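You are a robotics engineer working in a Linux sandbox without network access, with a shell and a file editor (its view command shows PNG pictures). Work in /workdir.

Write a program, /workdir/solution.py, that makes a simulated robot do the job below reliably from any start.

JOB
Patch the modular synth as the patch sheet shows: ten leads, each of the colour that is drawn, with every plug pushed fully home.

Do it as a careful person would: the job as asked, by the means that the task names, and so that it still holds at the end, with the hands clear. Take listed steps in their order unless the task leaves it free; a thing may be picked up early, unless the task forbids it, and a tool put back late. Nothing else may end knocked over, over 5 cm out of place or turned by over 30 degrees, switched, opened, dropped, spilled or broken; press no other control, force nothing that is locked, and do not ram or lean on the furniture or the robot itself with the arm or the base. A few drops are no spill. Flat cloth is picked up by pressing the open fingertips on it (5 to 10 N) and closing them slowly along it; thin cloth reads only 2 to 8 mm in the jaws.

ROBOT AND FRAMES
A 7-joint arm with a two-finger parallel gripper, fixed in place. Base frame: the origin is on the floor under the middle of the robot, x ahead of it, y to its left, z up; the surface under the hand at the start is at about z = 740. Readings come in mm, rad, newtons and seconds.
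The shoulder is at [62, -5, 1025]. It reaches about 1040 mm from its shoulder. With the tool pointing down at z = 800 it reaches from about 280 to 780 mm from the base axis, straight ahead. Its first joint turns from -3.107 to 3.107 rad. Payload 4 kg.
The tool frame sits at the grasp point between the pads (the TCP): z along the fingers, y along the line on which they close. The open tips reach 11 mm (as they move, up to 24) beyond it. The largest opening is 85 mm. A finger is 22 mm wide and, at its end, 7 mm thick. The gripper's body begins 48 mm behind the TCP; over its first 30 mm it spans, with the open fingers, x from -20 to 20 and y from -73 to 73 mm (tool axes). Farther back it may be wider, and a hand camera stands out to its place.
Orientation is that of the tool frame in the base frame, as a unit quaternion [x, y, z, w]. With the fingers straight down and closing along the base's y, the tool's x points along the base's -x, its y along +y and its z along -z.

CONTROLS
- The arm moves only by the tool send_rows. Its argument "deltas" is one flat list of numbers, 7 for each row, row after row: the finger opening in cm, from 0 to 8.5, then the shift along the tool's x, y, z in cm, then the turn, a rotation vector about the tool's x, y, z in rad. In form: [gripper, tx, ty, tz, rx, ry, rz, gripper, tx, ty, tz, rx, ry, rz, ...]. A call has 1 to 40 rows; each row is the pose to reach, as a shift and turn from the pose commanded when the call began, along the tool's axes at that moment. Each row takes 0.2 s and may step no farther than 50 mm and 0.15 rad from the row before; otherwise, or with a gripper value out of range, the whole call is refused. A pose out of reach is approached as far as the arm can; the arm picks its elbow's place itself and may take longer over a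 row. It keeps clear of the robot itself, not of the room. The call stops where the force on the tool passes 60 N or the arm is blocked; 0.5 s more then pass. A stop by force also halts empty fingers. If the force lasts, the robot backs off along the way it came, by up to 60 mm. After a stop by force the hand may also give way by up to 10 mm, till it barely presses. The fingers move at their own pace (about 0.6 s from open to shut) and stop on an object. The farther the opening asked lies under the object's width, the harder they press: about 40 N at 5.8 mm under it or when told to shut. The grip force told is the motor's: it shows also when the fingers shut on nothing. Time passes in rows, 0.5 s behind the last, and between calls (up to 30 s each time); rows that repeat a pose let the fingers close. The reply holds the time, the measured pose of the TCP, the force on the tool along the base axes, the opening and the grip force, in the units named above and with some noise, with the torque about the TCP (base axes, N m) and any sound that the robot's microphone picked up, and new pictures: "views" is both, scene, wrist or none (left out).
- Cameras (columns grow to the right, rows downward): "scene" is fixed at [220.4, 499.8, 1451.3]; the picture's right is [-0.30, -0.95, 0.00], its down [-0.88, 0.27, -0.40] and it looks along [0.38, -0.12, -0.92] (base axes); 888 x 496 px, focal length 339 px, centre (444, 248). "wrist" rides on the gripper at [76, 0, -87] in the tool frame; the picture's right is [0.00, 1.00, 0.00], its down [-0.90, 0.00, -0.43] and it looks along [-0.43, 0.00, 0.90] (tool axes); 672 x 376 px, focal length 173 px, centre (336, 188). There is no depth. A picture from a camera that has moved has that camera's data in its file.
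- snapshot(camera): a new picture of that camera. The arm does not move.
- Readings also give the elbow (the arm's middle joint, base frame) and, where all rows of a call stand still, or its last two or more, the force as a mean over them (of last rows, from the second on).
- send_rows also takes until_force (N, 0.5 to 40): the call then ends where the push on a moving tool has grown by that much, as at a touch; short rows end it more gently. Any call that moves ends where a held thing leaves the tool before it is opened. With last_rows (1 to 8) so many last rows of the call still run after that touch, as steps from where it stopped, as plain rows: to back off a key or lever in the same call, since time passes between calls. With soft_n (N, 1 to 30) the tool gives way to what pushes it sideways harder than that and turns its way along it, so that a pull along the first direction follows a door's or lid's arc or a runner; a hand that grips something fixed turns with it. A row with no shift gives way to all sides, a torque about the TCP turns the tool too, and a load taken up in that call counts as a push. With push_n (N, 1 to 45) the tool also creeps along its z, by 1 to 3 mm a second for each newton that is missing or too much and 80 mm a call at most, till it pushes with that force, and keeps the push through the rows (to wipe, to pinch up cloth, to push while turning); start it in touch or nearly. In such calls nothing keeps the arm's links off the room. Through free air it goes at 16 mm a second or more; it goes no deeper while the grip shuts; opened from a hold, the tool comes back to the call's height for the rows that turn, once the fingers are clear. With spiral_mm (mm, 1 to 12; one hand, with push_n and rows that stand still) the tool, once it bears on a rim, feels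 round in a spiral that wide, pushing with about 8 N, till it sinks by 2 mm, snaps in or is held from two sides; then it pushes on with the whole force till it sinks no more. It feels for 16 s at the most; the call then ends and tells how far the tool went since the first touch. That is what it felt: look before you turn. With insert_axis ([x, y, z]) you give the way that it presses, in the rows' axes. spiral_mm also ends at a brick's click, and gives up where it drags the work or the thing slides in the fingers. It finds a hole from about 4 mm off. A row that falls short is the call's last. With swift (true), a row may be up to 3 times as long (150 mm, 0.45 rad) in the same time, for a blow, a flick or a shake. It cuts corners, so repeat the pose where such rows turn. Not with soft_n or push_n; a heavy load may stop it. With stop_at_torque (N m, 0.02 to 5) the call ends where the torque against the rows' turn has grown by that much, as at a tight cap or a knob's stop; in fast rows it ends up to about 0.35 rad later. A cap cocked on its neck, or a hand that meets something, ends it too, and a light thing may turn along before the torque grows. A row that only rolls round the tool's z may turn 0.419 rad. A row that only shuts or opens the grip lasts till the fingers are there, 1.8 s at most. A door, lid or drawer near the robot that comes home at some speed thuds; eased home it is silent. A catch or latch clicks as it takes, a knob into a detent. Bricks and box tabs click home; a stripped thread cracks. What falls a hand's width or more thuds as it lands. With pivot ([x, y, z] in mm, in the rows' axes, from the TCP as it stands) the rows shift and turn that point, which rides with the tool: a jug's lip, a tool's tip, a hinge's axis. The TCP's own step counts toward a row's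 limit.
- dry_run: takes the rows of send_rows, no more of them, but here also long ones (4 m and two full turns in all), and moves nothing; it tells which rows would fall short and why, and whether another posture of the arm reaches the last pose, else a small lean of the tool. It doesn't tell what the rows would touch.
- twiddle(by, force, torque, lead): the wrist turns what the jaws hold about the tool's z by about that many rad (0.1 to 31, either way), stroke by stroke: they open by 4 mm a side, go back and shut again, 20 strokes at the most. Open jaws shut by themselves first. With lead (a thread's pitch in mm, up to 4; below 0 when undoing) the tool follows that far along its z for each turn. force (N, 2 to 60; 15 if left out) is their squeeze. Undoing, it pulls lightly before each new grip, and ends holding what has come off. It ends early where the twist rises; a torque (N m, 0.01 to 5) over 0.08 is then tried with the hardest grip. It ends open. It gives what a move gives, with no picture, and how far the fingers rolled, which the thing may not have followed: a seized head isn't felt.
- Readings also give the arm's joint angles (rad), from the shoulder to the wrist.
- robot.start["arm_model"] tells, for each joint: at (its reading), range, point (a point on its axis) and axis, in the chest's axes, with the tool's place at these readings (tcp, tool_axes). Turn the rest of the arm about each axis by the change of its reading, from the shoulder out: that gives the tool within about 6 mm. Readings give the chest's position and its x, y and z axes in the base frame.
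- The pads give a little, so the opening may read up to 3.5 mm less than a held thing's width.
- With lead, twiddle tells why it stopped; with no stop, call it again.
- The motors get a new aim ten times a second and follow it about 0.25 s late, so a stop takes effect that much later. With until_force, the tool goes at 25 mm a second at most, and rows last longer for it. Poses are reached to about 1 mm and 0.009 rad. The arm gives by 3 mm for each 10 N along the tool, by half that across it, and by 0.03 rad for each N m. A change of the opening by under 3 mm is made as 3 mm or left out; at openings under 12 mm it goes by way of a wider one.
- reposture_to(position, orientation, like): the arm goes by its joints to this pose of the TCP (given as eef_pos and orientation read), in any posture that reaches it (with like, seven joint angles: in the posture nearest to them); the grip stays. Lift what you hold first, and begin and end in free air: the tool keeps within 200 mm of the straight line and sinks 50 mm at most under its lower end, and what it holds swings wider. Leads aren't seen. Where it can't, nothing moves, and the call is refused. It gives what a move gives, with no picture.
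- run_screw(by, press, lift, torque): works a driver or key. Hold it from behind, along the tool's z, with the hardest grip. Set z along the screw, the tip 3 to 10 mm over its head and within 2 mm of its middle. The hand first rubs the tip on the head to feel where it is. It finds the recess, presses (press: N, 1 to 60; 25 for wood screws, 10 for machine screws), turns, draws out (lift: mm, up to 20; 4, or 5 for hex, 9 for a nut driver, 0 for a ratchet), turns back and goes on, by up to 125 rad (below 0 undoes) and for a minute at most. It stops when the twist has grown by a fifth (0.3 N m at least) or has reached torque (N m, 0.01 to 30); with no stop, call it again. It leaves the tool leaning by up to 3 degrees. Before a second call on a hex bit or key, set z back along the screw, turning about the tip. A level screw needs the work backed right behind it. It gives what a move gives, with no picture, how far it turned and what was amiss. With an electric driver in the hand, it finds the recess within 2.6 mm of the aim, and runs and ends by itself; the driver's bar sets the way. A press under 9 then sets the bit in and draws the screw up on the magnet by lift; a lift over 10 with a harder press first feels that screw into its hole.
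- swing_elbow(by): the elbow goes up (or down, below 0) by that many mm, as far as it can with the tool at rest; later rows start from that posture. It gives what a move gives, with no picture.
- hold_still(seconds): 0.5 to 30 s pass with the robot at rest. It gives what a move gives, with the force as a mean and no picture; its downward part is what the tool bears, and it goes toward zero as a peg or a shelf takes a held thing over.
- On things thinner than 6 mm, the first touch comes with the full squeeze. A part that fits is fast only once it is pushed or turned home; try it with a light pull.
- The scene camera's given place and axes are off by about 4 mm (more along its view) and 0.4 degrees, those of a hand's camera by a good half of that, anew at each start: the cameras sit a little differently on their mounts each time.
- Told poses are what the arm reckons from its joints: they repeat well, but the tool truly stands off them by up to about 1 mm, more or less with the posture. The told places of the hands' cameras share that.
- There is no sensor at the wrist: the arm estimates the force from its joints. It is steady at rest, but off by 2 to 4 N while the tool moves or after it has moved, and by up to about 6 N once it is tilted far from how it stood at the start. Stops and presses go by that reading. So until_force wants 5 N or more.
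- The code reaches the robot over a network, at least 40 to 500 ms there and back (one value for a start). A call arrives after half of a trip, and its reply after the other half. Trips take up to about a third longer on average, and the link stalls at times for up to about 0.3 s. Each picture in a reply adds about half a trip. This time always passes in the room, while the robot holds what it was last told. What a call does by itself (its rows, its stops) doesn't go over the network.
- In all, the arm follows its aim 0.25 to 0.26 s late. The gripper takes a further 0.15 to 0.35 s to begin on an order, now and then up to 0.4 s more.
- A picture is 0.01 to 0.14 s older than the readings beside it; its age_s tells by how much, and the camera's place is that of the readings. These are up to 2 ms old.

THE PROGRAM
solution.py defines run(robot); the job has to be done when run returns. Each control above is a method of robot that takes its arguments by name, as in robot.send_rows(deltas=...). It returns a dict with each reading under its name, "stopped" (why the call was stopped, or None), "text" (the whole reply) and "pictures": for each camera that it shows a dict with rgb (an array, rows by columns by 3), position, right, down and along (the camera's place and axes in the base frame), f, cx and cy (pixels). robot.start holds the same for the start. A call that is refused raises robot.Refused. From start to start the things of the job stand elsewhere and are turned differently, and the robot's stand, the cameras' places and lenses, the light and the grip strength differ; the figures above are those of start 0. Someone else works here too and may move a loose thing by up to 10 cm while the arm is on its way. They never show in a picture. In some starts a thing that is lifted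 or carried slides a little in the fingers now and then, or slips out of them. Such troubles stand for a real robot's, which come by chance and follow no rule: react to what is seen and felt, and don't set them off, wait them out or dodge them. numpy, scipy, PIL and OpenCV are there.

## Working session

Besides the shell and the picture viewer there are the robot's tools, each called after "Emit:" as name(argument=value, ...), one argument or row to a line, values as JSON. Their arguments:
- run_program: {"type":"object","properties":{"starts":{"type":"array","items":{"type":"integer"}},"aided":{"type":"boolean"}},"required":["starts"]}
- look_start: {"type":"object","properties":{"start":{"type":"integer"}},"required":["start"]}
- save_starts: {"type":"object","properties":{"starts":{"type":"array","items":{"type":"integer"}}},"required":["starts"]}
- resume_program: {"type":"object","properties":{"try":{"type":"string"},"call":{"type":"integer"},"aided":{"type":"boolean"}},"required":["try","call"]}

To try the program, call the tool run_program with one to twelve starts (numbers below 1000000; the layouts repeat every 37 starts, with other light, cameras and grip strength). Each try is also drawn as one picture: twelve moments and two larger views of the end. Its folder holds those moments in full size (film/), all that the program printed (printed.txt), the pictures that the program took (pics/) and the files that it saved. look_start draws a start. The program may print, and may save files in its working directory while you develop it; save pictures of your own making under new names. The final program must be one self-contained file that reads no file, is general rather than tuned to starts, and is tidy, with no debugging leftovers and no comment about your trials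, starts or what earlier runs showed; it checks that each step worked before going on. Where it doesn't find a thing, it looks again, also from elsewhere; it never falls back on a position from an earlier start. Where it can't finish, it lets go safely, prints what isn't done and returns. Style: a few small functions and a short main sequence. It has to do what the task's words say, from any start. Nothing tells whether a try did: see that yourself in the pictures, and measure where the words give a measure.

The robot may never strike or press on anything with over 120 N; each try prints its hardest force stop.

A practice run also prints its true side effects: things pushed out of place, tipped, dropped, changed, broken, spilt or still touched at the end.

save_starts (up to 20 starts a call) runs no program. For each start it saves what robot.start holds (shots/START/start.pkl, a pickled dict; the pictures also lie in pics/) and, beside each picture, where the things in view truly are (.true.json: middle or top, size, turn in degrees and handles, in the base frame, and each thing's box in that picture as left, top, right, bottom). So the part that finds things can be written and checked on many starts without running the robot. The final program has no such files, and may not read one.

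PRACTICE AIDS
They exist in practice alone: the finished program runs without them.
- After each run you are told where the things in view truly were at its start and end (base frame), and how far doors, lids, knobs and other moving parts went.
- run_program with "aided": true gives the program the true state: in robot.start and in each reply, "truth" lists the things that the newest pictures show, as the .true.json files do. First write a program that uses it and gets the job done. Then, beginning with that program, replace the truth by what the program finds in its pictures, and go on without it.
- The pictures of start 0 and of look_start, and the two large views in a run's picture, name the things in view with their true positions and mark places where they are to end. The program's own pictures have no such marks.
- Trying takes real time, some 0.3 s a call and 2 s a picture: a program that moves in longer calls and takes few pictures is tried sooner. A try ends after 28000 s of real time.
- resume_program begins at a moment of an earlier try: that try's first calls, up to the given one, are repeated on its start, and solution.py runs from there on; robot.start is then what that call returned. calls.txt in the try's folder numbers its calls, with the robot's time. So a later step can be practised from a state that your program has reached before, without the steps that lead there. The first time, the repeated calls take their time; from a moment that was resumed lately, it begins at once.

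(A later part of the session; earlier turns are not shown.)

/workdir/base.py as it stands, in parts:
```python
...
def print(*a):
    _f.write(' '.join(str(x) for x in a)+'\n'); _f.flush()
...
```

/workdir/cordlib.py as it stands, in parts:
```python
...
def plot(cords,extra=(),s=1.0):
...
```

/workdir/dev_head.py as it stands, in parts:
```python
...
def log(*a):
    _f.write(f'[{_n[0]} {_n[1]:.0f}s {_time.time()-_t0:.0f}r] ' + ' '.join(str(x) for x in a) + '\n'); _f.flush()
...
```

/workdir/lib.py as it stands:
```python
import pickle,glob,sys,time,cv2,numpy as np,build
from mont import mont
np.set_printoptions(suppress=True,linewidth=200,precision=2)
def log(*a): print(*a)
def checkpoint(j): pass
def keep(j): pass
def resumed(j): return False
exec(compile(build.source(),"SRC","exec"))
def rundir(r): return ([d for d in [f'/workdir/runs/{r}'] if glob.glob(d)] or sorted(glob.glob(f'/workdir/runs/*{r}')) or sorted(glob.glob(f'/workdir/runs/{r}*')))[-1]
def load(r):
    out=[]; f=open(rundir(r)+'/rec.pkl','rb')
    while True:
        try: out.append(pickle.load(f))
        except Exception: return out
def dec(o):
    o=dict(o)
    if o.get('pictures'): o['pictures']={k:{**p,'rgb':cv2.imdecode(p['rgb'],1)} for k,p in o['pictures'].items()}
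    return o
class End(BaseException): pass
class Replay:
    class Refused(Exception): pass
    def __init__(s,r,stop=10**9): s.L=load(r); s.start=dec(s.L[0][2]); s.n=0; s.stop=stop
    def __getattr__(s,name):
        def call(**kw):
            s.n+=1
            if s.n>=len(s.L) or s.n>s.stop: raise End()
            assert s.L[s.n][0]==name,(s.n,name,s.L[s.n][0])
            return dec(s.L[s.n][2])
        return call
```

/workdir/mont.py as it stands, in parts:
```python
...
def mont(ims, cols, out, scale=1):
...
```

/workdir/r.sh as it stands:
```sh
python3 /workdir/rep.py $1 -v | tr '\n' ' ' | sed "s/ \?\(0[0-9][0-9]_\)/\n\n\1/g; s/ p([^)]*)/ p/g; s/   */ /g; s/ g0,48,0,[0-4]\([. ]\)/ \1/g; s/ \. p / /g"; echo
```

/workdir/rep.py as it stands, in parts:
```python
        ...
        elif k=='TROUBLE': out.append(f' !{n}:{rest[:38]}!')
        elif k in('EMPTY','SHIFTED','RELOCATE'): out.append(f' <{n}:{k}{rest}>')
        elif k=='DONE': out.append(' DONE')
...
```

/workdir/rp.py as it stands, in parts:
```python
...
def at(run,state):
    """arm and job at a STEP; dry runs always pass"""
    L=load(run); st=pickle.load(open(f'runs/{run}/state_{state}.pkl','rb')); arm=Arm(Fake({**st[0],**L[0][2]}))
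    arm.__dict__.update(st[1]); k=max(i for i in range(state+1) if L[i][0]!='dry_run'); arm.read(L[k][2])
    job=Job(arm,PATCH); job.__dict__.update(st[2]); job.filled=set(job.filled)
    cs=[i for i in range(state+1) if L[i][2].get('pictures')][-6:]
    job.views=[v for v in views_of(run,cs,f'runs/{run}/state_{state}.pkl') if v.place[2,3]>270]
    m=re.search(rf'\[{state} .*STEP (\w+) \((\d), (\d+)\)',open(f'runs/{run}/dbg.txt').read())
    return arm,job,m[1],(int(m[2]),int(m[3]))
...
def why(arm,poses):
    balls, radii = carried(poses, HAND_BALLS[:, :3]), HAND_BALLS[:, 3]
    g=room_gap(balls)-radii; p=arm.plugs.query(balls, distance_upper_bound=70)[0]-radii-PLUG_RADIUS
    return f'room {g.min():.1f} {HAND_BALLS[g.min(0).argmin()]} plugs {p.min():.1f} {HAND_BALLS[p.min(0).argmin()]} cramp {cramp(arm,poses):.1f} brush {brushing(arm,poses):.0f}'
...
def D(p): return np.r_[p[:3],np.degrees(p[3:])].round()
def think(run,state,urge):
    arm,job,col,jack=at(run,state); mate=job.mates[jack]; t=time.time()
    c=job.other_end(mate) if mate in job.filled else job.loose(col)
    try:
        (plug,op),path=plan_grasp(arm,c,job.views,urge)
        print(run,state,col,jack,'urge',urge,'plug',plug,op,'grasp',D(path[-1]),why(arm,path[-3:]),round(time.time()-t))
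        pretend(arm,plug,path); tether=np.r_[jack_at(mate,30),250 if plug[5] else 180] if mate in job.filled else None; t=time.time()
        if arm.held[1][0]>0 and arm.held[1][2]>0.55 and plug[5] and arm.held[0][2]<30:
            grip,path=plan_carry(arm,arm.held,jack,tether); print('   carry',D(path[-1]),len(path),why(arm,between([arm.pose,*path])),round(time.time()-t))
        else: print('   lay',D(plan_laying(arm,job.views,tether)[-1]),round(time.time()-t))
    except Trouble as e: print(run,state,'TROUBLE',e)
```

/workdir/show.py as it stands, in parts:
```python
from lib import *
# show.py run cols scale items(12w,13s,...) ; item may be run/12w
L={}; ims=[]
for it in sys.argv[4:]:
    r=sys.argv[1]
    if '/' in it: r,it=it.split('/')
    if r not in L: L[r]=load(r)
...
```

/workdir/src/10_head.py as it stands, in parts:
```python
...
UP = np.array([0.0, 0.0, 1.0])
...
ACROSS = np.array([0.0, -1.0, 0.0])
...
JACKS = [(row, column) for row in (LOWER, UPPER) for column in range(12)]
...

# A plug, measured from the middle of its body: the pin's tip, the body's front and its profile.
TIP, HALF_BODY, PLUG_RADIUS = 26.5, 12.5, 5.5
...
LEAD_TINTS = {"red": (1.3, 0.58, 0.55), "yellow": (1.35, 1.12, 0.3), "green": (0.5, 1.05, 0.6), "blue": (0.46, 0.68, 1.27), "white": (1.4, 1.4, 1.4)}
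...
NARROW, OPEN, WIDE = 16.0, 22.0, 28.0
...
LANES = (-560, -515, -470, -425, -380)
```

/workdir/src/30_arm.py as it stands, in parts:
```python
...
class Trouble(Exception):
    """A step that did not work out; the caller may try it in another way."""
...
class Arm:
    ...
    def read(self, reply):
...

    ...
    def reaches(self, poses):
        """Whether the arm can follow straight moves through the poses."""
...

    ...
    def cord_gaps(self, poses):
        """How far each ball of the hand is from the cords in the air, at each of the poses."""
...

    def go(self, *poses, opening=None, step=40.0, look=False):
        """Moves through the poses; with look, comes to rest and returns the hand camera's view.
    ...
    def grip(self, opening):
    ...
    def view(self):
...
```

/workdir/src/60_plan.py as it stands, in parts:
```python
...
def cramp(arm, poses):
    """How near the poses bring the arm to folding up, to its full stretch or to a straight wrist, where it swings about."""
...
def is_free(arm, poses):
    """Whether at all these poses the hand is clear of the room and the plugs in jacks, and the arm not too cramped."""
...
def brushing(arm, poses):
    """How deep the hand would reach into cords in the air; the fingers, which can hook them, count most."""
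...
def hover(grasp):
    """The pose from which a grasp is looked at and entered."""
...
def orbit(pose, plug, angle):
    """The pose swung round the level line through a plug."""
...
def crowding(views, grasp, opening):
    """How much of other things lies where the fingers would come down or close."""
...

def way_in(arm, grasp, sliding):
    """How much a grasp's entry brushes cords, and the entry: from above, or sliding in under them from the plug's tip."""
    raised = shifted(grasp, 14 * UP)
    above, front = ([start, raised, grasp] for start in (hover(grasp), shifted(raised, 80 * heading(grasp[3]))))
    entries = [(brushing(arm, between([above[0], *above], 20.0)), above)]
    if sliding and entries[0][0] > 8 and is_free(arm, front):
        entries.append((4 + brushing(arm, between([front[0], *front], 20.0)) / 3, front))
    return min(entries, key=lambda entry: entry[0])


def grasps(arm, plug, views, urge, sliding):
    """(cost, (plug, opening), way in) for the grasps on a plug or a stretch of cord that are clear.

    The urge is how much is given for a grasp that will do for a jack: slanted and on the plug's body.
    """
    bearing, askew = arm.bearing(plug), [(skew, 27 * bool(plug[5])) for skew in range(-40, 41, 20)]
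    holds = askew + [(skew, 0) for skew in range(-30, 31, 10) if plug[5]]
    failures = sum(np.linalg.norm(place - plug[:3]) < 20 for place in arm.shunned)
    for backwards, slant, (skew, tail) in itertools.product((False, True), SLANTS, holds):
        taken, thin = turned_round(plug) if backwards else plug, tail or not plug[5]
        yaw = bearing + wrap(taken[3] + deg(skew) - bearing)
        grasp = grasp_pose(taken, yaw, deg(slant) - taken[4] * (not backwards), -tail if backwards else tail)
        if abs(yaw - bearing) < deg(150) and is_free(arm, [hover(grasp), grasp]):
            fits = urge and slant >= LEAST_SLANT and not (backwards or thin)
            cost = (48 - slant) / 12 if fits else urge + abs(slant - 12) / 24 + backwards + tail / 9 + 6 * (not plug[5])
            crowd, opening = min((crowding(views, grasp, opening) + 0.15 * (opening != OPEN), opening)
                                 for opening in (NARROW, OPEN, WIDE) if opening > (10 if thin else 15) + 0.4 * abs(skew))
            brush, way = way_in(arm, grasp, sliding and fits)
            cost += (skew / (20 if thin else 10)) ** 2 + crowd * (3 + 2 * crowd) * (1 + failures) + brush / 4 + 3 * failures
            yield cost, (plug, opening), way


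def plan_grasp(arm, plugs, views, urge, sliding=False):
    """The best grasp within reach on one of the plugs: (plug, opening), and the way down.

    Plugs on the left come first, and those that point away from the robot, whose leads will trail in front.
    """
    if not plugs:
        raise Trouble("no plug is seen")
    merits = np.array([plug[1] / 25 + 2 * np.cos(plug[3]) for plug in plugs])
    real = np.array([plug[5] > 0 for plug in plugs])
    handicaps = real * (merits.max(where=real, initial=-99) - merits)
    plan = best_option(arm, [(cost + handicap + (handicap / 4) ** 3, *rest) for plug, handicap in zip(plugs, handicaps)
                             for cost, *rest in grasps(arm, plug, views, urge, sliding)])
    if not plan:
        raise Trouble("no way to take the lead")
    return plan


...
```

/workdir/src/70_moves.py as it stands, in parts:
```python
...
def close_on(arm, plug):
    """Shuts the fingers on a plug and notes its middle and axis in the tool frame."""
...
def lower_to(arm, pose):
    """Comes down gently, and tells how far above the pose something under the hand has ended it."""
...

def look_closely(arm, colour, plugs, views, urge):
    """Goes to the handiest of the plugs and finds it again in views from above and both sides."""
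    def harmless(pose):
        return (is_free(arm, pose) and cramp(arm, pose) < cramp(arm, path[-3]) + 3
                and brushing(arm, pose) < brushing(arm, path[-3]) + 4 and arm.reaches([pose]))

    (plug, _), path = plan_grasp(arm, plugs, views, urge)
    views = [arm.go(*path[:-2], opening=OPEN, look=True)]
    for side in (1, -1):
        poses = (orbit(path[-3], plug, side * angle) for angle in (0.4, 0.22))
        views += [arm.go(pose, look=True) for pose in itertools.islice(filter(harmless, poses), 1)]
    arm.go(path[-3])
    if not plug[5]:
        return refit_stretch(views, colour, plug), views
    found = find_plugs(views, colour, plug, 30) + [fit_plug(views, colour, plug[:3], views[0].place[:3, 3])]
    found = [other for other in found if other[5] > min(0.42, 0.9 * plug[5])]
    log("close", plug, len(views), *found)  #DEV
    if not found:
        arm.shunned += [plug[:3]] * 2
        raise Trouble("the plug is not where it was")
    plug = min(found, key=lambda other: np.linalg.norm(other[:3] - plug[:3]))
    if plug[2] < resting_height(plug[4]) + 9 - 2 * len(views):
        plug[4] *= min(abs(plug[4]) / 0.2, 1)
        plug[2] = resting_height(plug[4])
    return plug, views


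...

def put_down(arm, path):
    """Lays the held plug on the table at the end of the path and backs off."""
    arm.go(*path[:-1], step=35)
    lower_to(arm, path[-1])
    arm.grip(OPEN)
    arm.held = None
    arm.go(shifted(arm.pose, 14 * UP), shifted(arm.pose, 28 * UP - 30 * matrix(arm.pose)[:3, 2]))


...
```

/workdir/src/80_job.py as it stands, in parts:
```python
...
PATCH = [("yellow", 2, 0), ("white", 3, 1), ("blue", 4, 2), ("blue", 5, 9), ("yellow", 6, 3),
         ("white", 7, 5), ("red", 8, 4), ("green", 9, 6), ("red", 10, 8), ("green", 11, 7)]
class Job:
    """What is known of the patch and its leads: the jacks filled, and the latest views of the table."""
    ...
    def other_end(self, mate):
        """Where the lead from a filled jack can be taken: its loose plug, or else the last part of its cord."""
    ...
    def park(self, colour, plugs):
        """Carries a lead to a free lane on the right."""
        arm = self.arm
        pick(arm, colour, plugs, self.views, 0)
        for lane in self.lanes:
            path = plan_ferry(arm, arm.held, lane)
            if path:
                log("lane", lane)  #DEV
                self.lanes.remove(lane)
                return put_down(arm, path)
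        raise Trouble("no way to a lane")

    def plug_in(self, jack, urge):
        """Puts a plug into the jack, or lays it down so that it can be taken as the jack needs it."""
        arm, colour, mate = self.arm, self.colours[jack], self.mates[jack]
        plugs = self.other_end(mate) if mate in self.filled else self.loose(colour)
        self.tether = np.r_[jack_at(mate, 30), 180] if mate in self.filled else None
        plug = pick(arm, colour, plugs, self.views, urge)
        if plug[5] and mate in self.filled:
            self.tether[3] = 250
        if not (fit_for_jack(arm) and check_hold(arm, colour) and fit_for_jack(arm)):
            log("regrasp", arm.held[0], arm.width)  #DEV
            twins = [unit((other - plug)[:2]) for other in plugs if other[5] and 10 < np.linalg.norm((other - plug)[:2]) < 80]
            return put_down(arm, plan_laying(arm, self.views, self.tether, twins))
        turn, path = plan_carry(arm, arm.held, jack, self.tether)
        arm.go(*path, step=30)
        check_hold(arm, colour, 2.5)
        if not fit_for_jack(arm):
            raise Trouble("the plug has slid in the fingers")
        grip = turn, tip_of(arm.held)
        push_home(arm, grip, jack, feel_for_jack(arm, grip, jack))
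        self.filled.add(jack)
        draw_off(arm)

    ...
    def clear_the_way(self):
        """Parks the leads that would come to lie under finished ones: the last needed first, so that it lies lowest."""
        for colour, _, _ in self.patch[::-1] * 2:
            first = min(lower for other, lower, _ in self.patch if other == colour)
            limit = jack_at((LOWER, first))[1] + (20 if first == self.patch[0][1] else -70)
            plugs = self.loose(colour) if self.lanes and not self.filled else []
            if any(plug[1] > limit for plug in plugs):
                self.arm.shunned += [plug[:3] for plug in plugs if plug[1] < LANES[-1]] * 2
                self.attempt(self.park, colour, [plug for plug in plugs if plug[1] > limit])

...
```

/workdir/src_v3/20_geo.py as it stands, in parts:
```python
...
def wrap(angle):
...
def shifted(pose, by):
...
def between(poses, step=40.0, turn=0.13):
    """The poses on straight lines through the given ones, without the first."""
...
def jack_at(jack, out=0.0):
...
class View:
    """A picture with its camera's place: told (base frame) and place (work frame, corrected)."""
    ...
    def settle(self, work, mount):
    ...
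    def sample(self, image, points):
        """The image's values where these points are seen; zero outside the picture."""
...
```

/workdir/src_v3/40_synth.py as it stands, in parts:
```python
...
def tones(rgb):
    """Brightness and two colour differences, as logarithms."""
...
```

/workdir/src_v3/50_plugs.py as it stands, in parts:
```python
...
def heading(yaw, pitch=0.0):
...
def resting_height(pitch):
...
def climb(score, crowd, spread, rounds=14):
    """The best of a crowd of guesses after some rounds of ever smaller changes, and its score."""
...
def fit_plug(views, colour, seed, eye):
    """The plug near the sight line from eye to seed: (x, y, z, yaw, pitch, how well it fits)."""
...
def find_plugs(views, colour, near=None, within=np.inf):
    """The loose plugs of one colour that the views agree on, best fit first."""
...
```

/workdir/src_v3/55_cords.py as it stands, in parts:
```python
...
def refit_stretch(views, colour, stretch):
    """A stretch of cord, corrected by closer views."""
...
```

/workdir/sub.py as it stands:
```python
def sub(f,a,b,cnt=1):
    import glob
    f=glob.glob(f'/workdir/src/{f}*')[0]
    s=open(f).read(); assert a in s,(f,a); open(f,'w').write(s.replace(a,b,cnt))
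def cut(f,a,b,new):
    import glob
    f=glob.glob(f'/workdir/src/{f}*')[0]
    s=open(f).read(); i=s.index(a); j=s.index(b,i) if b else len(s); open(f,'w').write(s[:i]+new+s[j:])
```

```bash
cd /workdir && cat > e6.py <<'E'
from sub import *
cut('70','def look_closely','def put_down','''def look_closely(arm, colour, plug, path):
    """Goes along the path to just over a plug and finds it again in views from above and both sides."""
    def harmless(pose):
        return (is_free(arm, pose) and cramp(arm, pose) < cramp(arm, path[-1]) + 3
                and brushing(arm, pose) < brushing(arm, path[-1]) + 4 and arm.reaches([pose]))

    views = [arm.go(*path, opening=OPEN, look=True)]
    for side in (1, -1):
        poses = (orbit(path[-1], plug, side * angle) for angle in (0.4, 0.22))
        views += [arm.go(pose, look=True) for pose in itertools.islice(filter(harmless, poses), 1)]
    arm.go(path[-1])
    if not plug[5]:
        return refit_stretch(views, colour, plug), views
    found = find_plugs(views, colour, plug, 30) + [fit_plug(views, colour, plug[:3], views[0].place[:3, 3])]
    found = [other for other in found if other[5] > min(0.42, 0.9 * plug[5])]
    log("close", plug, len(views), *found)  #DEV
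    if not found:
        raise Trouble("the plug is not where it was")
    plug = min(found, key=lambda other: np.linalg.norm(other[:3] - plug[:3]))
    if plug[2] < resting_height(plug[4]) + 9 - 2 * len(views):
        plug[4] *= min(abs(plug[4]) / 0.2, 1)
        plug[2] = resting_height(plug[4])
    return plug, views


def take(arm, plug, views, urge):
    """Takes a plug that has been seen from close by, and leaves by the way that the hand came."""
    (_, opening), path = plan_grasp(arm, [plug], views, urge, sliding=True)
    log("grasp", np.degrees([wrap(path[-1][3] - plug[3]), path[-1][5] + plug[4]]), round(brushing(arm, path[-3:])), round(10 * crowding(views, path[-1], opening)), "SLIDE" * int(path[-3][2] < path[-2][2] + 1))  #DEV
    arm.go(*path[:-1], opening=opening)
    try:
        if lower_to(arm, path[-1]) > 6:
            raise Trouble("something is under the fingers")
        close_on(arm, plug)
    except Trouble:
        arm.grip(opening)
        raise
    finally:
        arm.go(path[-2], path[-3])


def pick(arm, colour, plugs, views, urge):
    """Takes the handiest of the plugs and returns it; a place where that fails is shunned afterwards."""
    (plug, _), path = plan_grasp(arm, plugs, views, urge)
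    try:
        plug, views = look_closely(arm, colour, plug, path[:-2])
        take(arm, plug, views, urge)
    except Trouble:
        arm.shunned.append(plug[:3])
        raise
    return plug


''')
sub('80','                self.arm.shunned += [plug[:3] for plug in plugs if plug[1] < LANES[-1]] * 2\n','')
E
python3 e6.py && python3 - <<'E'
s=open('/workdir/rp.py').read()
s=s.replace("plan_grasp(arm,c,job.views,urge)","plan_grasp(arm,c,job.views,urge,True)").replace("'grasp',D(path[-1]),","'grasp',D(path[-1]),'from',D(path[-3])[:3],")
s=s.replace("print('   carry',D(path[-1]),len(path),","print('   carry',*[D(p) for p in path],").replace("job=Job(arm,PATCH);","arm.wary=False; job=Job(arm,PATCH);")
open('/workdir/rp.py','w').write(s)
s=open('/workdir/rep.py').read()
s=s.replace("re.findall(r'-?[\\d.]+',rest)))\n        elif k=='regrasp'","re.findall(r'-?[\\d.]+',rest))+'S'*('SLIDE' in rest))\n        elif k=='again' and (abs(float(re.findall(r'-?[\\d.]+',rest)[0]))>2.5 or float(rest.split()[-2])<0.36): out.append(' A(%s,%s)'%(re.findall(r'-?[\\d.]+',rest)[0],rest.split()[-2]))\n        elif k=='regrasp'").replace("'RELOCATE')","'RELOCATE','WRIGGLE')")
open('/workdir/rep.py','w').write(s)
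E
cat > t41.py <<'E'
from rp import *
lib.log=lambda *a:None
for a in [('019_start12',963,5),('019_start12',997,12),('019_start10',871,5),('019_start23',929,5),('019_start1',1108,5),('019_start10',1179,5),('019_start0',1137,5),('019_start3',568,5)]: think(*a)
E
python3 t41.py
```

```text
019_start12 963 blue (1, 9) urge 5 plug [-119.31  -19.26    8.27   -2.21   -0.06    0.46] 22.0 grasp [-122.  -25.   27. -117.    0.  -21.] from [-131.  -42.   92.] room 2.5 [ 11. -14.  24.  -2.] plugs inf [-11. -14.  24.  -2.] cramp 0.4 brush 0 3
   lay [-174. -163.   27. -120.    0.  -24.] 3
019_start12 997 blue (1, 9) urge 12 plug [-97.48 -15.44   8.27  -2.01  -0.17   0.41] 22.0 grasp [-104.  -29.   26.   65.    0.   42.] from [-119.  -62.   81.] room 2.9 [-11. -14.  24.  -2.] plugs 36.0 [  0.  42. -62.  27.] cramp 0.0 brush 0 3
   lay [-195. -126.   24.   75.    0.   52.] 2
019_start10 871 blue (1, 9) urge 5 plug [-114.82  -40.77    7.16    4.14   -0.04    0.56] 22.0 grasp [-119.  -48.   27.   67.    0.   24.] from [-128.  -69.   91.] room 2.5 [-11. -14.  24.  -2.] plugs inf [-11. -14.  24.  -2.] cramp 0.7 brush 2 3
   lay [-190. -151.   27.   90.    0.   26.] 3
019_start23 929 blue (1, 9) urge 5 plug [-100.7   -22.54    7.81   -1.9    -0.11    0.41] 22.0 grasp [-106.  -37.   26.   71.    0.   42.] from [-117.  -71.   81.] room 2.5 [-11. -14.  24.  -2.] plugs 33.0 [  0.  42. -62.  27.] cramp 0.0 brush 2 3
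   lay [-186. -153.   25.  105.    0.   48.] 3
019_start1 1108 blue (1, 9) urge 5 plug [-171.56  -62.04    6.63   -2.52   -0.01    0.47] 22.0 grasp [-162.  -53.   26. -134.    0.   37.] from [-217. -111.   40.] room 2.5 [-11. -14.  24.  -2.] plugs inf [-11. -14.  24.  -2.] cramp 0.0 brush 21 3
   carry [ -12. -105.  196.    0.    0.   -9.] [  -2. -105.  141.    0.    0.   -9.] room 23.4 [-11. -14.  24.  -2.] plugs 50.1 [-11. -14.  24.  -2.] cramp 0.0 brush 0 0
019_start10 1179 green (1, 7) urge 5 plug [-143.59 -273.41    6.26   -1.8     0.03    0.56] 22.0 grasp [-141. -261.   27. -103.    0.   35.] from [-159. -339.   41.] room 2.5 [-11. -14.  24.  -2.] plugs inf [-11. -14.  24.  -2.] cramp 0.0 brush 12 4
   carry [ -40. -210.  210.  -25.    0.   28.] [-12. -45. 196.   0.   0.  -9.] [ -2. -45. 141.   0.   0.  -9.] room 31.9 [-11. -14.  24.  -2.] plugs 22.7 [ 11. -14.  24.  -2.] cramp 0.4 brush 0 0
019_start0 1137 green (1, 7) urge 5 plug [-185.71 -296.78    5.75   -1.92    0.09    0.43] 22.0 grasp [-181. -284.   26. -110.    0.   37.] from [-170. -253.   84.] room 2.5 [-11. -14.  24.  -2.] plugs inf [-11. -14.  24.  -2.] cramp 0.0 brush 0 4
   carry [ -40. -210.  210.  -25.    0.   28.] [-14. -50. 196. -11.  11.  -4.] [ -4. -50. 141. -11.  11.  -4.] room 31.3 [ 11. -14.  24.  -2.] plugs 21.8 [11. 14. 24. -2.] cramp 0.0 brush 1 1
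019_start3 568 yellow (1, 3) urge 5 plug [-207.22 -145.9     6.13   -1.99   -0.04    0.47] 22.0 grasp [-202. -133.   26. -114.    0.   38.] from [-234. -206.   40.] room 2.5 [-11. -14.  24.  -2.] plugs inf [-11. -14.  24.  -2.] cramp 0.0 brush 10 3
   carry [-40. -60. 210. -25.   0.  28.] [-11.  75. 196.   0.   0.  -9.] [ -1.  75. 141.   0.   0.  -9.] room 29.5 [-11. -14.  24.  -2.] plugs 22.8 [ 11. -14.  24.  -2.] cramp 0.1 brush 0 0
```

```bash
cd /workdir && cat > t42.py <<'E'
from rp import *
lib.log=lambda *a:None
ims=[]
for run,st in (('019_start12',963),('019_start12',997),('019_start10',871),('019_start23',929)):
    arm,job,col,jack=at(run,st); c=job.other_end(job.mates[jack])[:1]
    o=sorted((x for p in c for x in grasps(arm,p,job.views,500,True)),key=lambda x:x[0])
    print(run,st,c[0])
    for cost,(p,op),w in o[:3]:
        P=between([w[0],*w],20.); g=np.maximum(10-arm.cord_gaps(P),0).sum(0)
        print('  ',round(cost,1),op,D(w[0])[:3],D(w[-1]),why(arm,P)[-45:],g.round().astype(int))
    cords={}
    for j,cd in job.cords.items(): cords.setdefault(job.colours[j],[]).extend(cd)
    ims.append(plot(cords,[p[:3] for p in c],0.7))
mont(ims,2,'v/a.png',1)
E
python3 t42.py
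```

```text
019_start12 963 [-119.31  -19.26    8.27   -2.21   -0.06    0.46]
   15.5 22.0 [-159.  -72.   40.] [-111.   -8.   26. -127.    0.   39.] 8.7 [  0. -42. -62.  27.] cramp 0.0 brush 162 [  0   0   0  20  67 122   0   0   0   0   2   7  34   0   0 147 183  56   5   0   0   0]
   15.7 22.0 [-158.  -71.   39.] [-110.   -7.   25. -127.    0.   45.] 3.7 [  0. -42. -62.  27.] cramp 0.0 brush 171 [  0   0   0  21  63 125   0   0   0   0   2   5  47   0   0  97 226 127  35   0   0   0]
   16.1 22.0 [-148.  -79.   40.] [-112.   -7.   26. -117.    0.   39.] 9.9 [  0. -42. -62.  27.] cramp 0.0 brush 156 [  0   0   0  21  69 136   0   0   0   0   0   3  11   0   0 133 185  55  15   0   0   0]
019_start12 997 [-97.48 -15.44   8.27  -2.01  -0.17   0.41]
   23.7 28.0 [-101.  -80.   39.] [-94.  -0.  25. -95.   0.  46.] 0.5 [  0. -42. -62.  27.] cramp 0.0 brush 204 [  0   0   3  24  48 154   0   0   0   3  19  12  30   1   0  95 233 170 100   0   0   0]
   28.7 28.0 [-89. -77.  37.] [-96.   3.  23. -85.   0.  58.] 4.2 [  0. -42. -62.  27.] cramp 0.0 brush 207 [  0   0   2  18  21  82  51   0   0   2  13   2   2  43   0  85 282 251 253 170  24   0]
   29.0 28.0 [-89. -78.  38.] [-96.   1.  24. -85.   0.  52.] 6.0 [  0. -42. -62.  27.] cramp 0.0 brush 205 [  0   0   3  22  33 118  14   0   0   2  15   4   3  10   0 119 265 218 221  84   0   0]
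019_start10 871 [-114.82  -40.77    7.16    4.14   -0.04    0.56]
   9.9 22.0 [-151.  -96.   40.] [-107.  -29.   26. -123.    0.   38.]  4.2 [  0. -42. -62.  27.] cramp 0.0 brush 94 [  0   0   0   0   9 138   0   0   0   0   0   0  40   0   0 128 269 134   4   0   0   0]
   10.8 22.0 [-140. -102.   40.] [-108.  -29.   26. -113.    0.   38.]  7.8 [  0. -42. -62.  27.] cramp 0.0 brush 93 [  0   0   0   0  12 154   0   0   0   0   0   0  15   0   0 127 259 114   9   0   0   0]
   11.0 22.0 [-139. -101.   39.] [-108.  -27.   25. -113.    0.   44.] 6.0 [  0. -42. -62.  27.] cramp 0.0 brush 102 [  0   0   0   0  14 145   0   0   0   0   0   0  16   0   0  79 272 169  53   0   0   0]
019_start23 929 [-100.7   -22.54    7.81   -1.9    -0.11    0.41]
   10.9 22.0 [-110.  -87.   40.] [-97.  -8.  26. -99.   0.  42.]  3.5 [  0. -42. -62.  27.] cramp 0.0 brush 95 [  0   0   0   0  28 183   0   0   0   0   0   0   0   0   0 110 189  53  17   0   0   0]
   11.0 22.0 [-109.  -85.   39.] [-97.  -6.  25. -99.   0.  48.] 2.4 [  0. -42. -62.  27.] cramp 0.0 brush 101 [  0   0   0   0  20 159   0   0   0   0   0   0   0   0   0 110 211 118  75   8   0   0]
   11.5 22.0 [-109.  -84.   37.] [-97.  -5.  23. -99.   0.  54.] 0.7 [  0. -42. -62.  27.] cramp 0.0 brush 114 [  0   0   0   0  10 124   0   0   0   0   0   0   0   1   0  95 226 181 162  76   0   0]
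```

View /workdir/v/a.png

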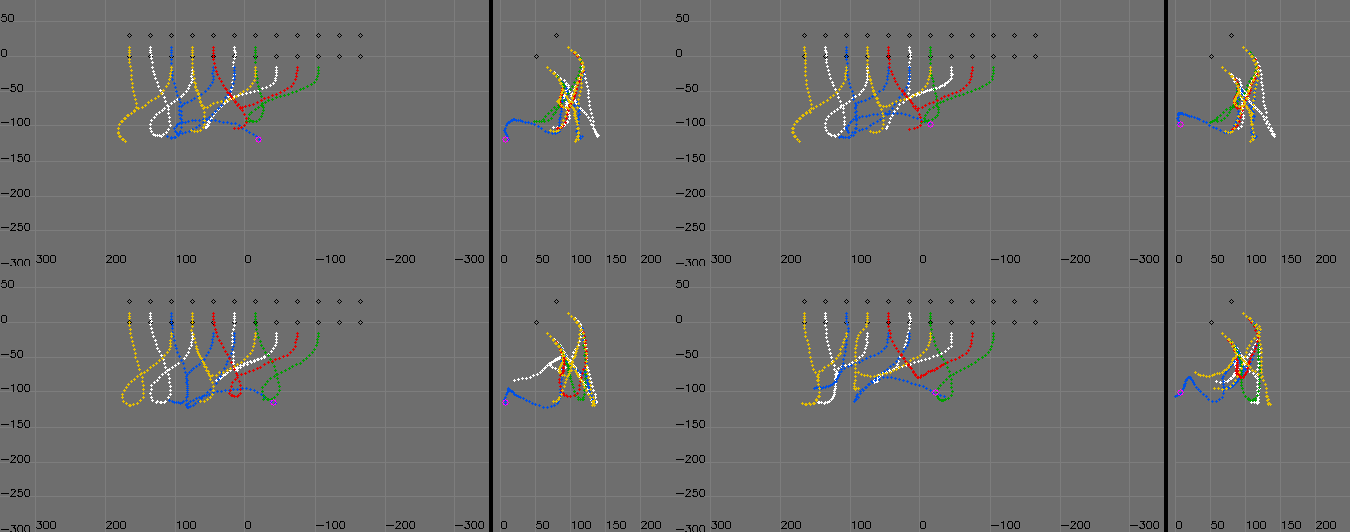

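```bash
cd /workdir && cat > e7.py <<'E'
from sub import *
cut('60','def way_in','def grasps','''def way_in(arm, grasp, tether):
    """How much a grasp's entry brushes cords, and the entry: from above, or under them from the plug's tip if its tether allows."""
    raised = shifted(grasp, 14 * UP)
    above, front = ([start, raised, grasp] for start in (hover(grasp), shifted(raised, 75 * heading(grasp[3]))))
    entries = [(brushing(arm, between([above[0], *above], 20.0)), above)]
    if tether is not None and entries[0][0] > 16 and np.linalg.norm(front[0][:3] - tether[:3]) < tether[3] and is_free(arm, front):
        entries.append((8 + brushing(arm, between([front[0], *front], 20.0)) / 3, front))
    return min(entries, key=lambda entry: entry[0])


''')
sub('60','def grasps(arm, plug, views, urge, sliding):','def grasps(arm, plug, views, urge, tether):')
sub('60','way_in(arm, grasp, sliding and fits)','way_in(arm, grasp, tether if fits else None)')
sub('60','def plan_grasp(arm, plugs, views, urge, sliding=False):','def plan_grasp(arm, plugs, views, urge, tether=None):')
sub('60','grasps(arm, plug, views, urge, sliding)])','grasps(arm, plug, views, urge, tether)])')
sub('70','def take(arm, plug, views, urge):','def take(arm, plug, views, urge, tether):')
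sub('70','views, urge, sliding=True)','views, urge, tether)')
sub('70','def pick(arm, colour, plugs, views, urge):','def pick(arm, colour, plugs, views, urge=0, tether=None):')
sub('70','(plug, _), path = plan_grasp(arm, plugs, views, urge)\n    try:','(plug, _), path = plan_grasp(arm, plugs, views, min(urge, 8) if tether is not None else urge)\n    try:')
sub('70','take(arm, plug, views, urge)\n','take(arm, plug, views, urge, tether)\n')
sub('80','pick(arm, colour, plugs, self.views, 0)','pick(arm, colour, plugs, self.views)')
cut('80','        self.tether = np.r_[jack_at(mate, 30), 180]','        if not (fit_for','''        self.tether = np.r_[jack_at(mate, 30), 250] if mate in self.filled else None
        plug = pick(arm, colour, plugs, self.views, urge + 12 * (mate in self.filled), self.tether)
        if not plug[5]:
            self.tether[3] -= 70
''')
E
python3 e7.py; sed -i 's/plan_grasp(arm,c,job.views,urge,True)/plan_grasp(arm,c,job.views,urge,np.r_[jack_at(mate,30),250] if mate in job.filled else None)/' rp.py; ls runs/019_start12/pics | grep png | head -12 | tr '\n' ' '; python3 - <<'E'
from rp import *
L=load('019_start12'); print([i for i in range(30) if L[i][2].get('pictures')])
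E
cat shots/0/pics/000_scene.true.json | python3 -c "
import json,sys
d=json.load(sys.stdin); d=d if isinstance(d,list) else d.get('things',d)
for t in d:
    if 'sheet' in str(t) or 'synth' in str(t): print(t)"
```

```text
000_scene.png 000_wrist.png 005_wrist.png 007_wrist.png 010_wrist.png 012_wrist.png 015_wrist.png 019_wrist.png 021_wrist.png 024_wrist.png 026_wrist.png 029_wrist.png [0, 4, 6, 8, 10, 12, 15, 17, 19, 21, 23, 25, 28]
```

```bash
cd /workdir && python3 show.py 019_start12 2 1 6w 8w 10w 17w; head -c 900 shots/0/pics/000_scene.true.json; grep -o '"name": "[^"]*"' shots/0/pics/000_scene.true.json | sort | uniq -c
```

```text
{"time_s": 0.0, "things": [{"name": "yellow patch lead", "centre": [345.0, 366.0, 743.0], "corners": [[294.0, 333.0, 742.0], [317.0, 314.0, 742.0], [406.0, 405.0, 745.0], [382.0, 429.0, 745.0]], "top_z": 745.0, "box": [458, 294, 522, 337]}, {"name": "yellow patch plug", "centre": [397.0, 445.0, 745.0], "size": [11.0, 11.0, 48.0], "yaw": 136.0, "tilt": 90, "foot_top_z": [740.0, 751.0], "box": [438, 299, 458, 310]}, {"name": "yellow patch plug", "centre": [421.0, 421.0, 745.0], "size": [11.0, 11.0, 48.0], "yaw": 136.0, "tilt": 90, "foot_top_z": [740.0, 751.0], "box": [445, 285, 465, 296]}, {"name": "blue patch lead", "centre": [519.0, 236.0, 743.0], "corners": [[481.0, 190.0, 742.0], [584.0, 268.0, 745.0], [562.0, 295.0, 745.0], [468.0, 212.0, 742.0]], "top_z": 745.0, "box": [489, 209, 544, 247]}, {"name": "blue patch plug", "centre": [579.0, 309.0, 745.0], "size": [11.0, 11.0, 48.0], "yaw      1 "name": "blue patch lead"
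      2 "name": "blue patch plug"
      2 "name": "green patch lead"
      2 "name": "green patch plug"
      1 "name": "red patch lead"
      2 "name": "red patch plug"
      2 "name": "yellow patch lead"
      4 "name": "yellow patch plug"
```

View /workdir/v/a.png

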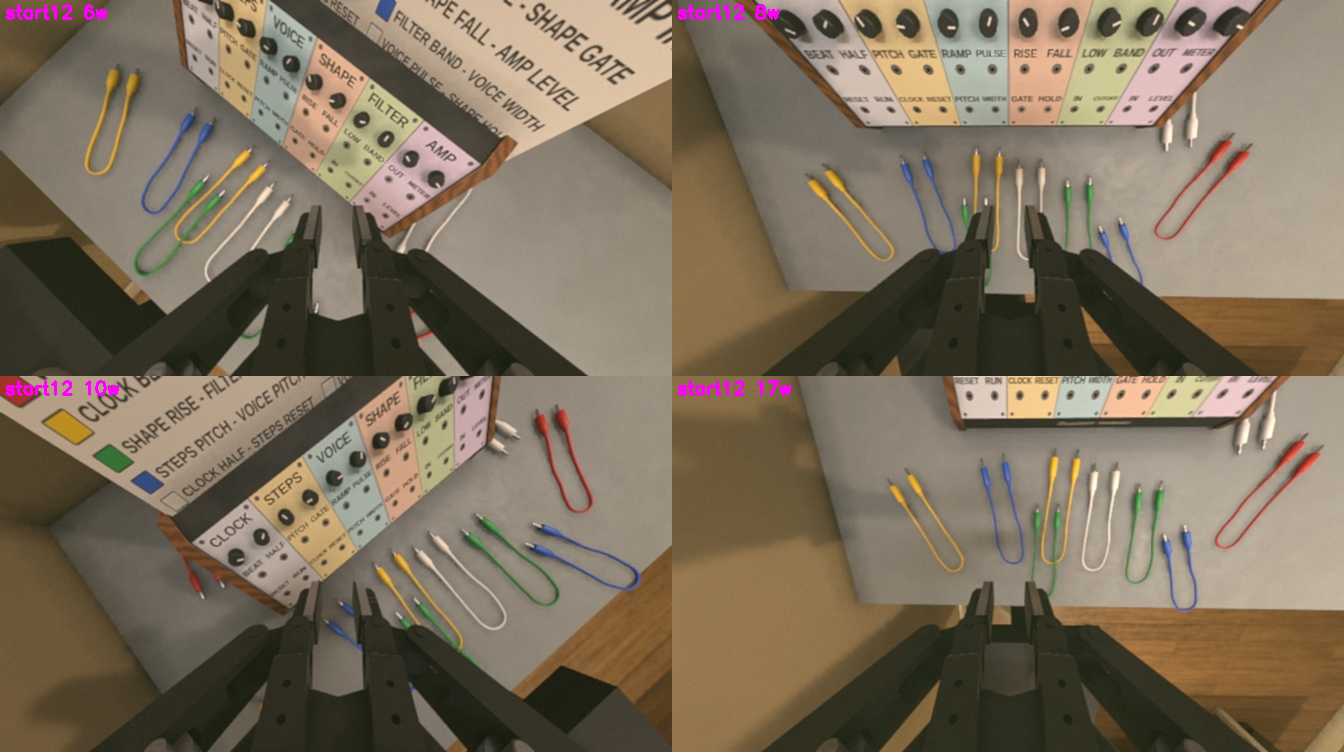

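```bash
cd /workdir && cat > t43.py <<'E'
from rp import *
import glob
ims=[]
for run in ['019_start0','019_start12','019_start23','019_start4','019_start8','019_start1']:
    L=load(run); W=pickle.load(open(sorted(glob.glob(f'runs/{run}/state_*.pkl'),key=len)[0],'rb'))[1]['work']
    v=View(dec(L[0][2])['pictures']['scene']).settle(W,np.eye(4))
    up,ac=np.mgrid[520:100:-1.2,-270:270:1.2]
    P=np.array([75,0,0])+up[...,None]*np.array([0.5,0,0.866])+ac[...,None]*ACROSS
    ims.append(v.sample(v.rgb,P)[...,::-1].copy()); print(v.place[:3,3])
mont(ims,3,'v/a.png',1)
E
python3 t43.py
```

```text
[-202.82  200.16  711.32]
[-528.06 -620.6   711.6 ]
[-132.7   228.11  711.84]
[-930.88 -309.85  551.54]
[-436.43 -694.89  711.84]
[-265.32 -756.11  551.72]
```

View /workdir/v/a.png

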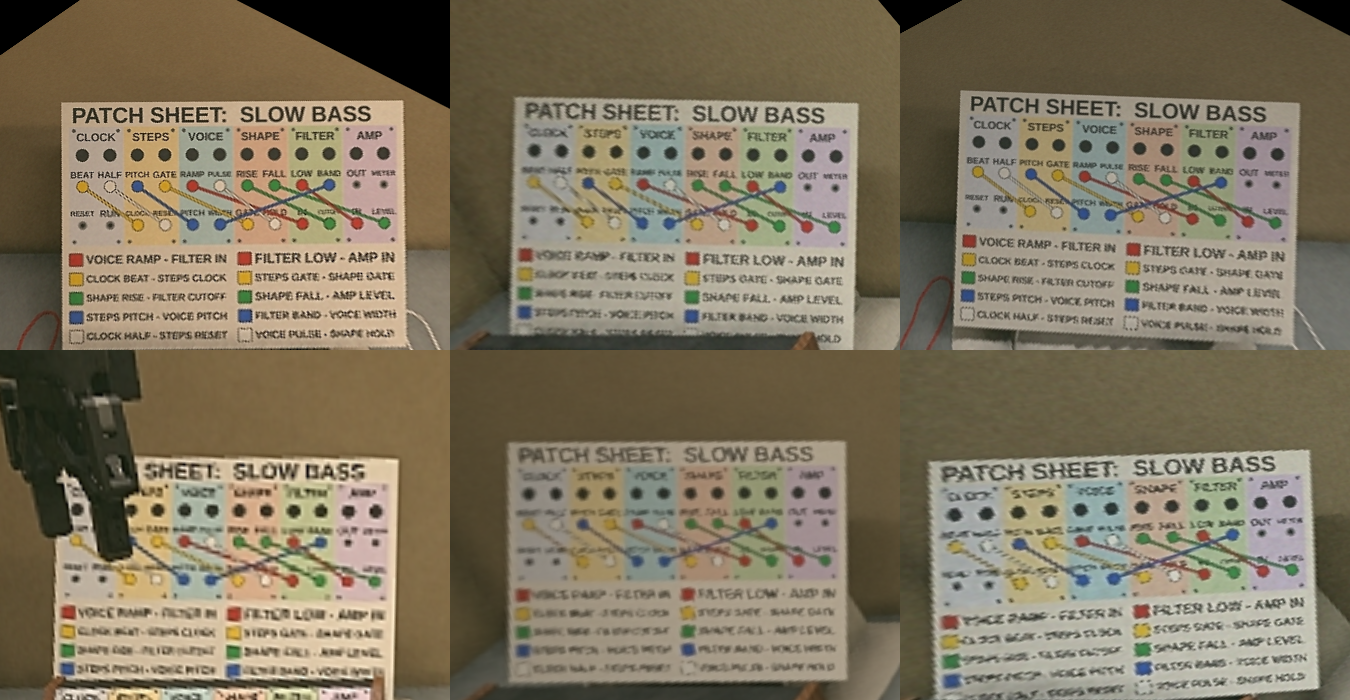

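```bash
cd /workdir && cat > src/57_sheet.py <<'E'


# ---------------------------------------------------------------- reading the patch sheet

def on_sheet(place, columns, down):
    """Points of the drawing, so far below its row of knobs, for the sheet's place (x, y, z, yaw)."""
    flat = (np.asarray(columns)[..., None] - 5.5) * DRAWN_PITCH * ACROSS - np.asarray(down)[..., None] * SHEET_SLOPE
    x, y, z, yaw = np.moveaxis(place, -1, 0)[..., None]
    return np.stack([x + flat[:, 0] * np.cos(yaw) - flat[:, 1] * np.sin(yaw), y + flat[:, 0] * np.sin(yaw) + flat[:, 1] * np.cos(yaw), z + flat[:, 2]], -1)


def find_drawing(view):
    """The sheet's place at which twelve dark discs lie where the knobs are drawn."""
    def score(places):
        discs, gaps = (view.sample(image, on_sheet(places, np.arange(12) + shift, 0)) for shift in (0, 0.5))
        return np.sqrt(np.maximum(gaps - discs, 0)).mean(1)

    image = cv2.GaussianBlur(np.log(view.rgb.max(2).astype(np.float32) + 12), (0, 0), 1.5)
    places = np.mgrid[-45:46:3, -45:46:3, -10:11:5, -0.12:0.121:0.02].reshape(4, -1).T + (*SHEET_KNOBS, 0)
    return climb(score, places, np.array([2, 2, 2, 0.01]))[0]


def read_sheet(view):
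    """The ten leads drawn, each as (colour, lower column, upper column); None if they are not all made out."""
    def tones_at(columns, down):
        return view.sample(image, on_sheet(place, columns, down))

    def drawn(lower, upper):
        line = tones_at(np.linspace(lower, upper, 30), np.linspace(*DRAWN_ROWS, 30))
        return np.exp(-(np.linalg.norm(line - line[0], axis=1) / 0.2) ** 2).mean()

    place, image = find_drawing(view), tones(view.rgb)
    paper = np.median(tones_at(np.linspace(0, 11, 40), np.full(40, -32)), 0)
    dots = np.array([tones_at(np.arange(12), np.full(12, down)) for down in DRAWN_ROWS]) - paper
    inks = np.linalg.norm(dots[:, :, None] - tones(list(INKS.values())) + tones(PAPER), axis=3).argmin(2)
    log("sheet", place, inks.ravel()); read_sheet.dbg = place, dots, drawn  #DEV
    patch = []
    for k, colour in enumerate(LEAD_TINTS):
        lowers, uppers = (np.flatnonzero(row == k).tolist() for row in inks)
        if len(lowers) != len(uppers) or len(lowers) > 5:
            return None
        uppers = max(itertools.permutations(uppers), key=lambda order: sum(map(drawn, lowers, order)))
        patch += [(colour, lower, upper) for lower, upper in zip(lowers, uppers)]
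    return sorted(patch, key=lambda lead: lead[1]) if len(patch) == 10 else None
E
python3 - <<'E'
from sub import *
sub('10','# A plug, measured','''# The patch sheet leans behind the synth. Its drawing has a row of knobs and, so far below, the two rows of jacks.
SHEET_KNOBS, SHEET_SLOPE, DRAWN_PITCH, DRAWN_ROWS = (242, 0, 289), np.array([0.5, 0.0, 0.866]), 32.8, (83, 37)
PAPER, INKS = (200, 200, 200), {"red": (190, 55, 55), "yellow": (215, 180, 50), "green": (60, 140, 70), "blue": (50, 85, 175), "white": (215, 215, 215), "none": (50, 50, 50)}

# A plug, measured''')
E
cat > t44.py <<'E'
from rp import *
import glob
lib.log=lambda *a:None
D_=[]
for run in sorted(glob.glob('runs/019*')):
    run=run[5:]
    L=load(run); W=pickle.load(open(sorted(glob.glob(f'runs/{run}/state_*.pkl'),key=len)[0],'rb'))[1]['work']
    v=View(dec(L[0][2])['pictures']['scene']).settle(W,np.eye(4)); t=time.time()
    p=read_sheet(v); pl,dots,drawn=read_sheet.dbg; print(run,pl,p==PATCH,p is None,round(time.time()-t,1))
    D_.append(dots)
job=Job(None,PATCH)
for c in list(LEAD_TINTS)+[None]:
    a=np.array([d[j] for d in D_ for j in JACKS if job.colours.get(j)==c]); print(c,np.median(a,0),a.std(0),tones(INKS[c or 'none'])-tones(PAPER))
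E
python3 t44.py
```

```text
019_start0 [235.55  -6.07 296.16   0.02] False True 0.1
019_start1 [234.97  -9.65 289.31   0.09] False True 0.1
019_start10 [229.19 -17.52 290.44   0.01] False True 0.1
019_start12 [223.89 -26.13 301.96  -0.04] False False 0.1
019_start23 [256.9   -6.47 286.71  -0.06] False True 0.1
019_start3 [275.33  48.8  290.51   0.02] False True 0.1
019_start4 [234.18  -0.92 284.76   0.  ] False True 0.1
019_start8 [264.74  13.59 292.35   0.01] False True 0.1
red [-0.21  0.71 -0.05] [0.07 0.51 0.2 ] [-0.28  1.1   0.  ]
yellow [-0.09  0.13 -0.66] [0.08 0.16 0.44] [-0.15  0.17 -1.13]
green [-0.21 -0.62 -0.43] [0.05 0.49 0.16] [-0.28 -0.75 -0.62]
blue [-0.18 -0.34  0.54] [0.08 0.23 0.4 ] [-0.26 -0.45  0.66]
white [ 0.05 -0.02  0.04] [0.13 0.25 0.23] [0.02 0.   0.  ]
None [-0.28 -0.02  0.04] [0.12 0.1  0.17] [-0.44  0.    0.  ]
```

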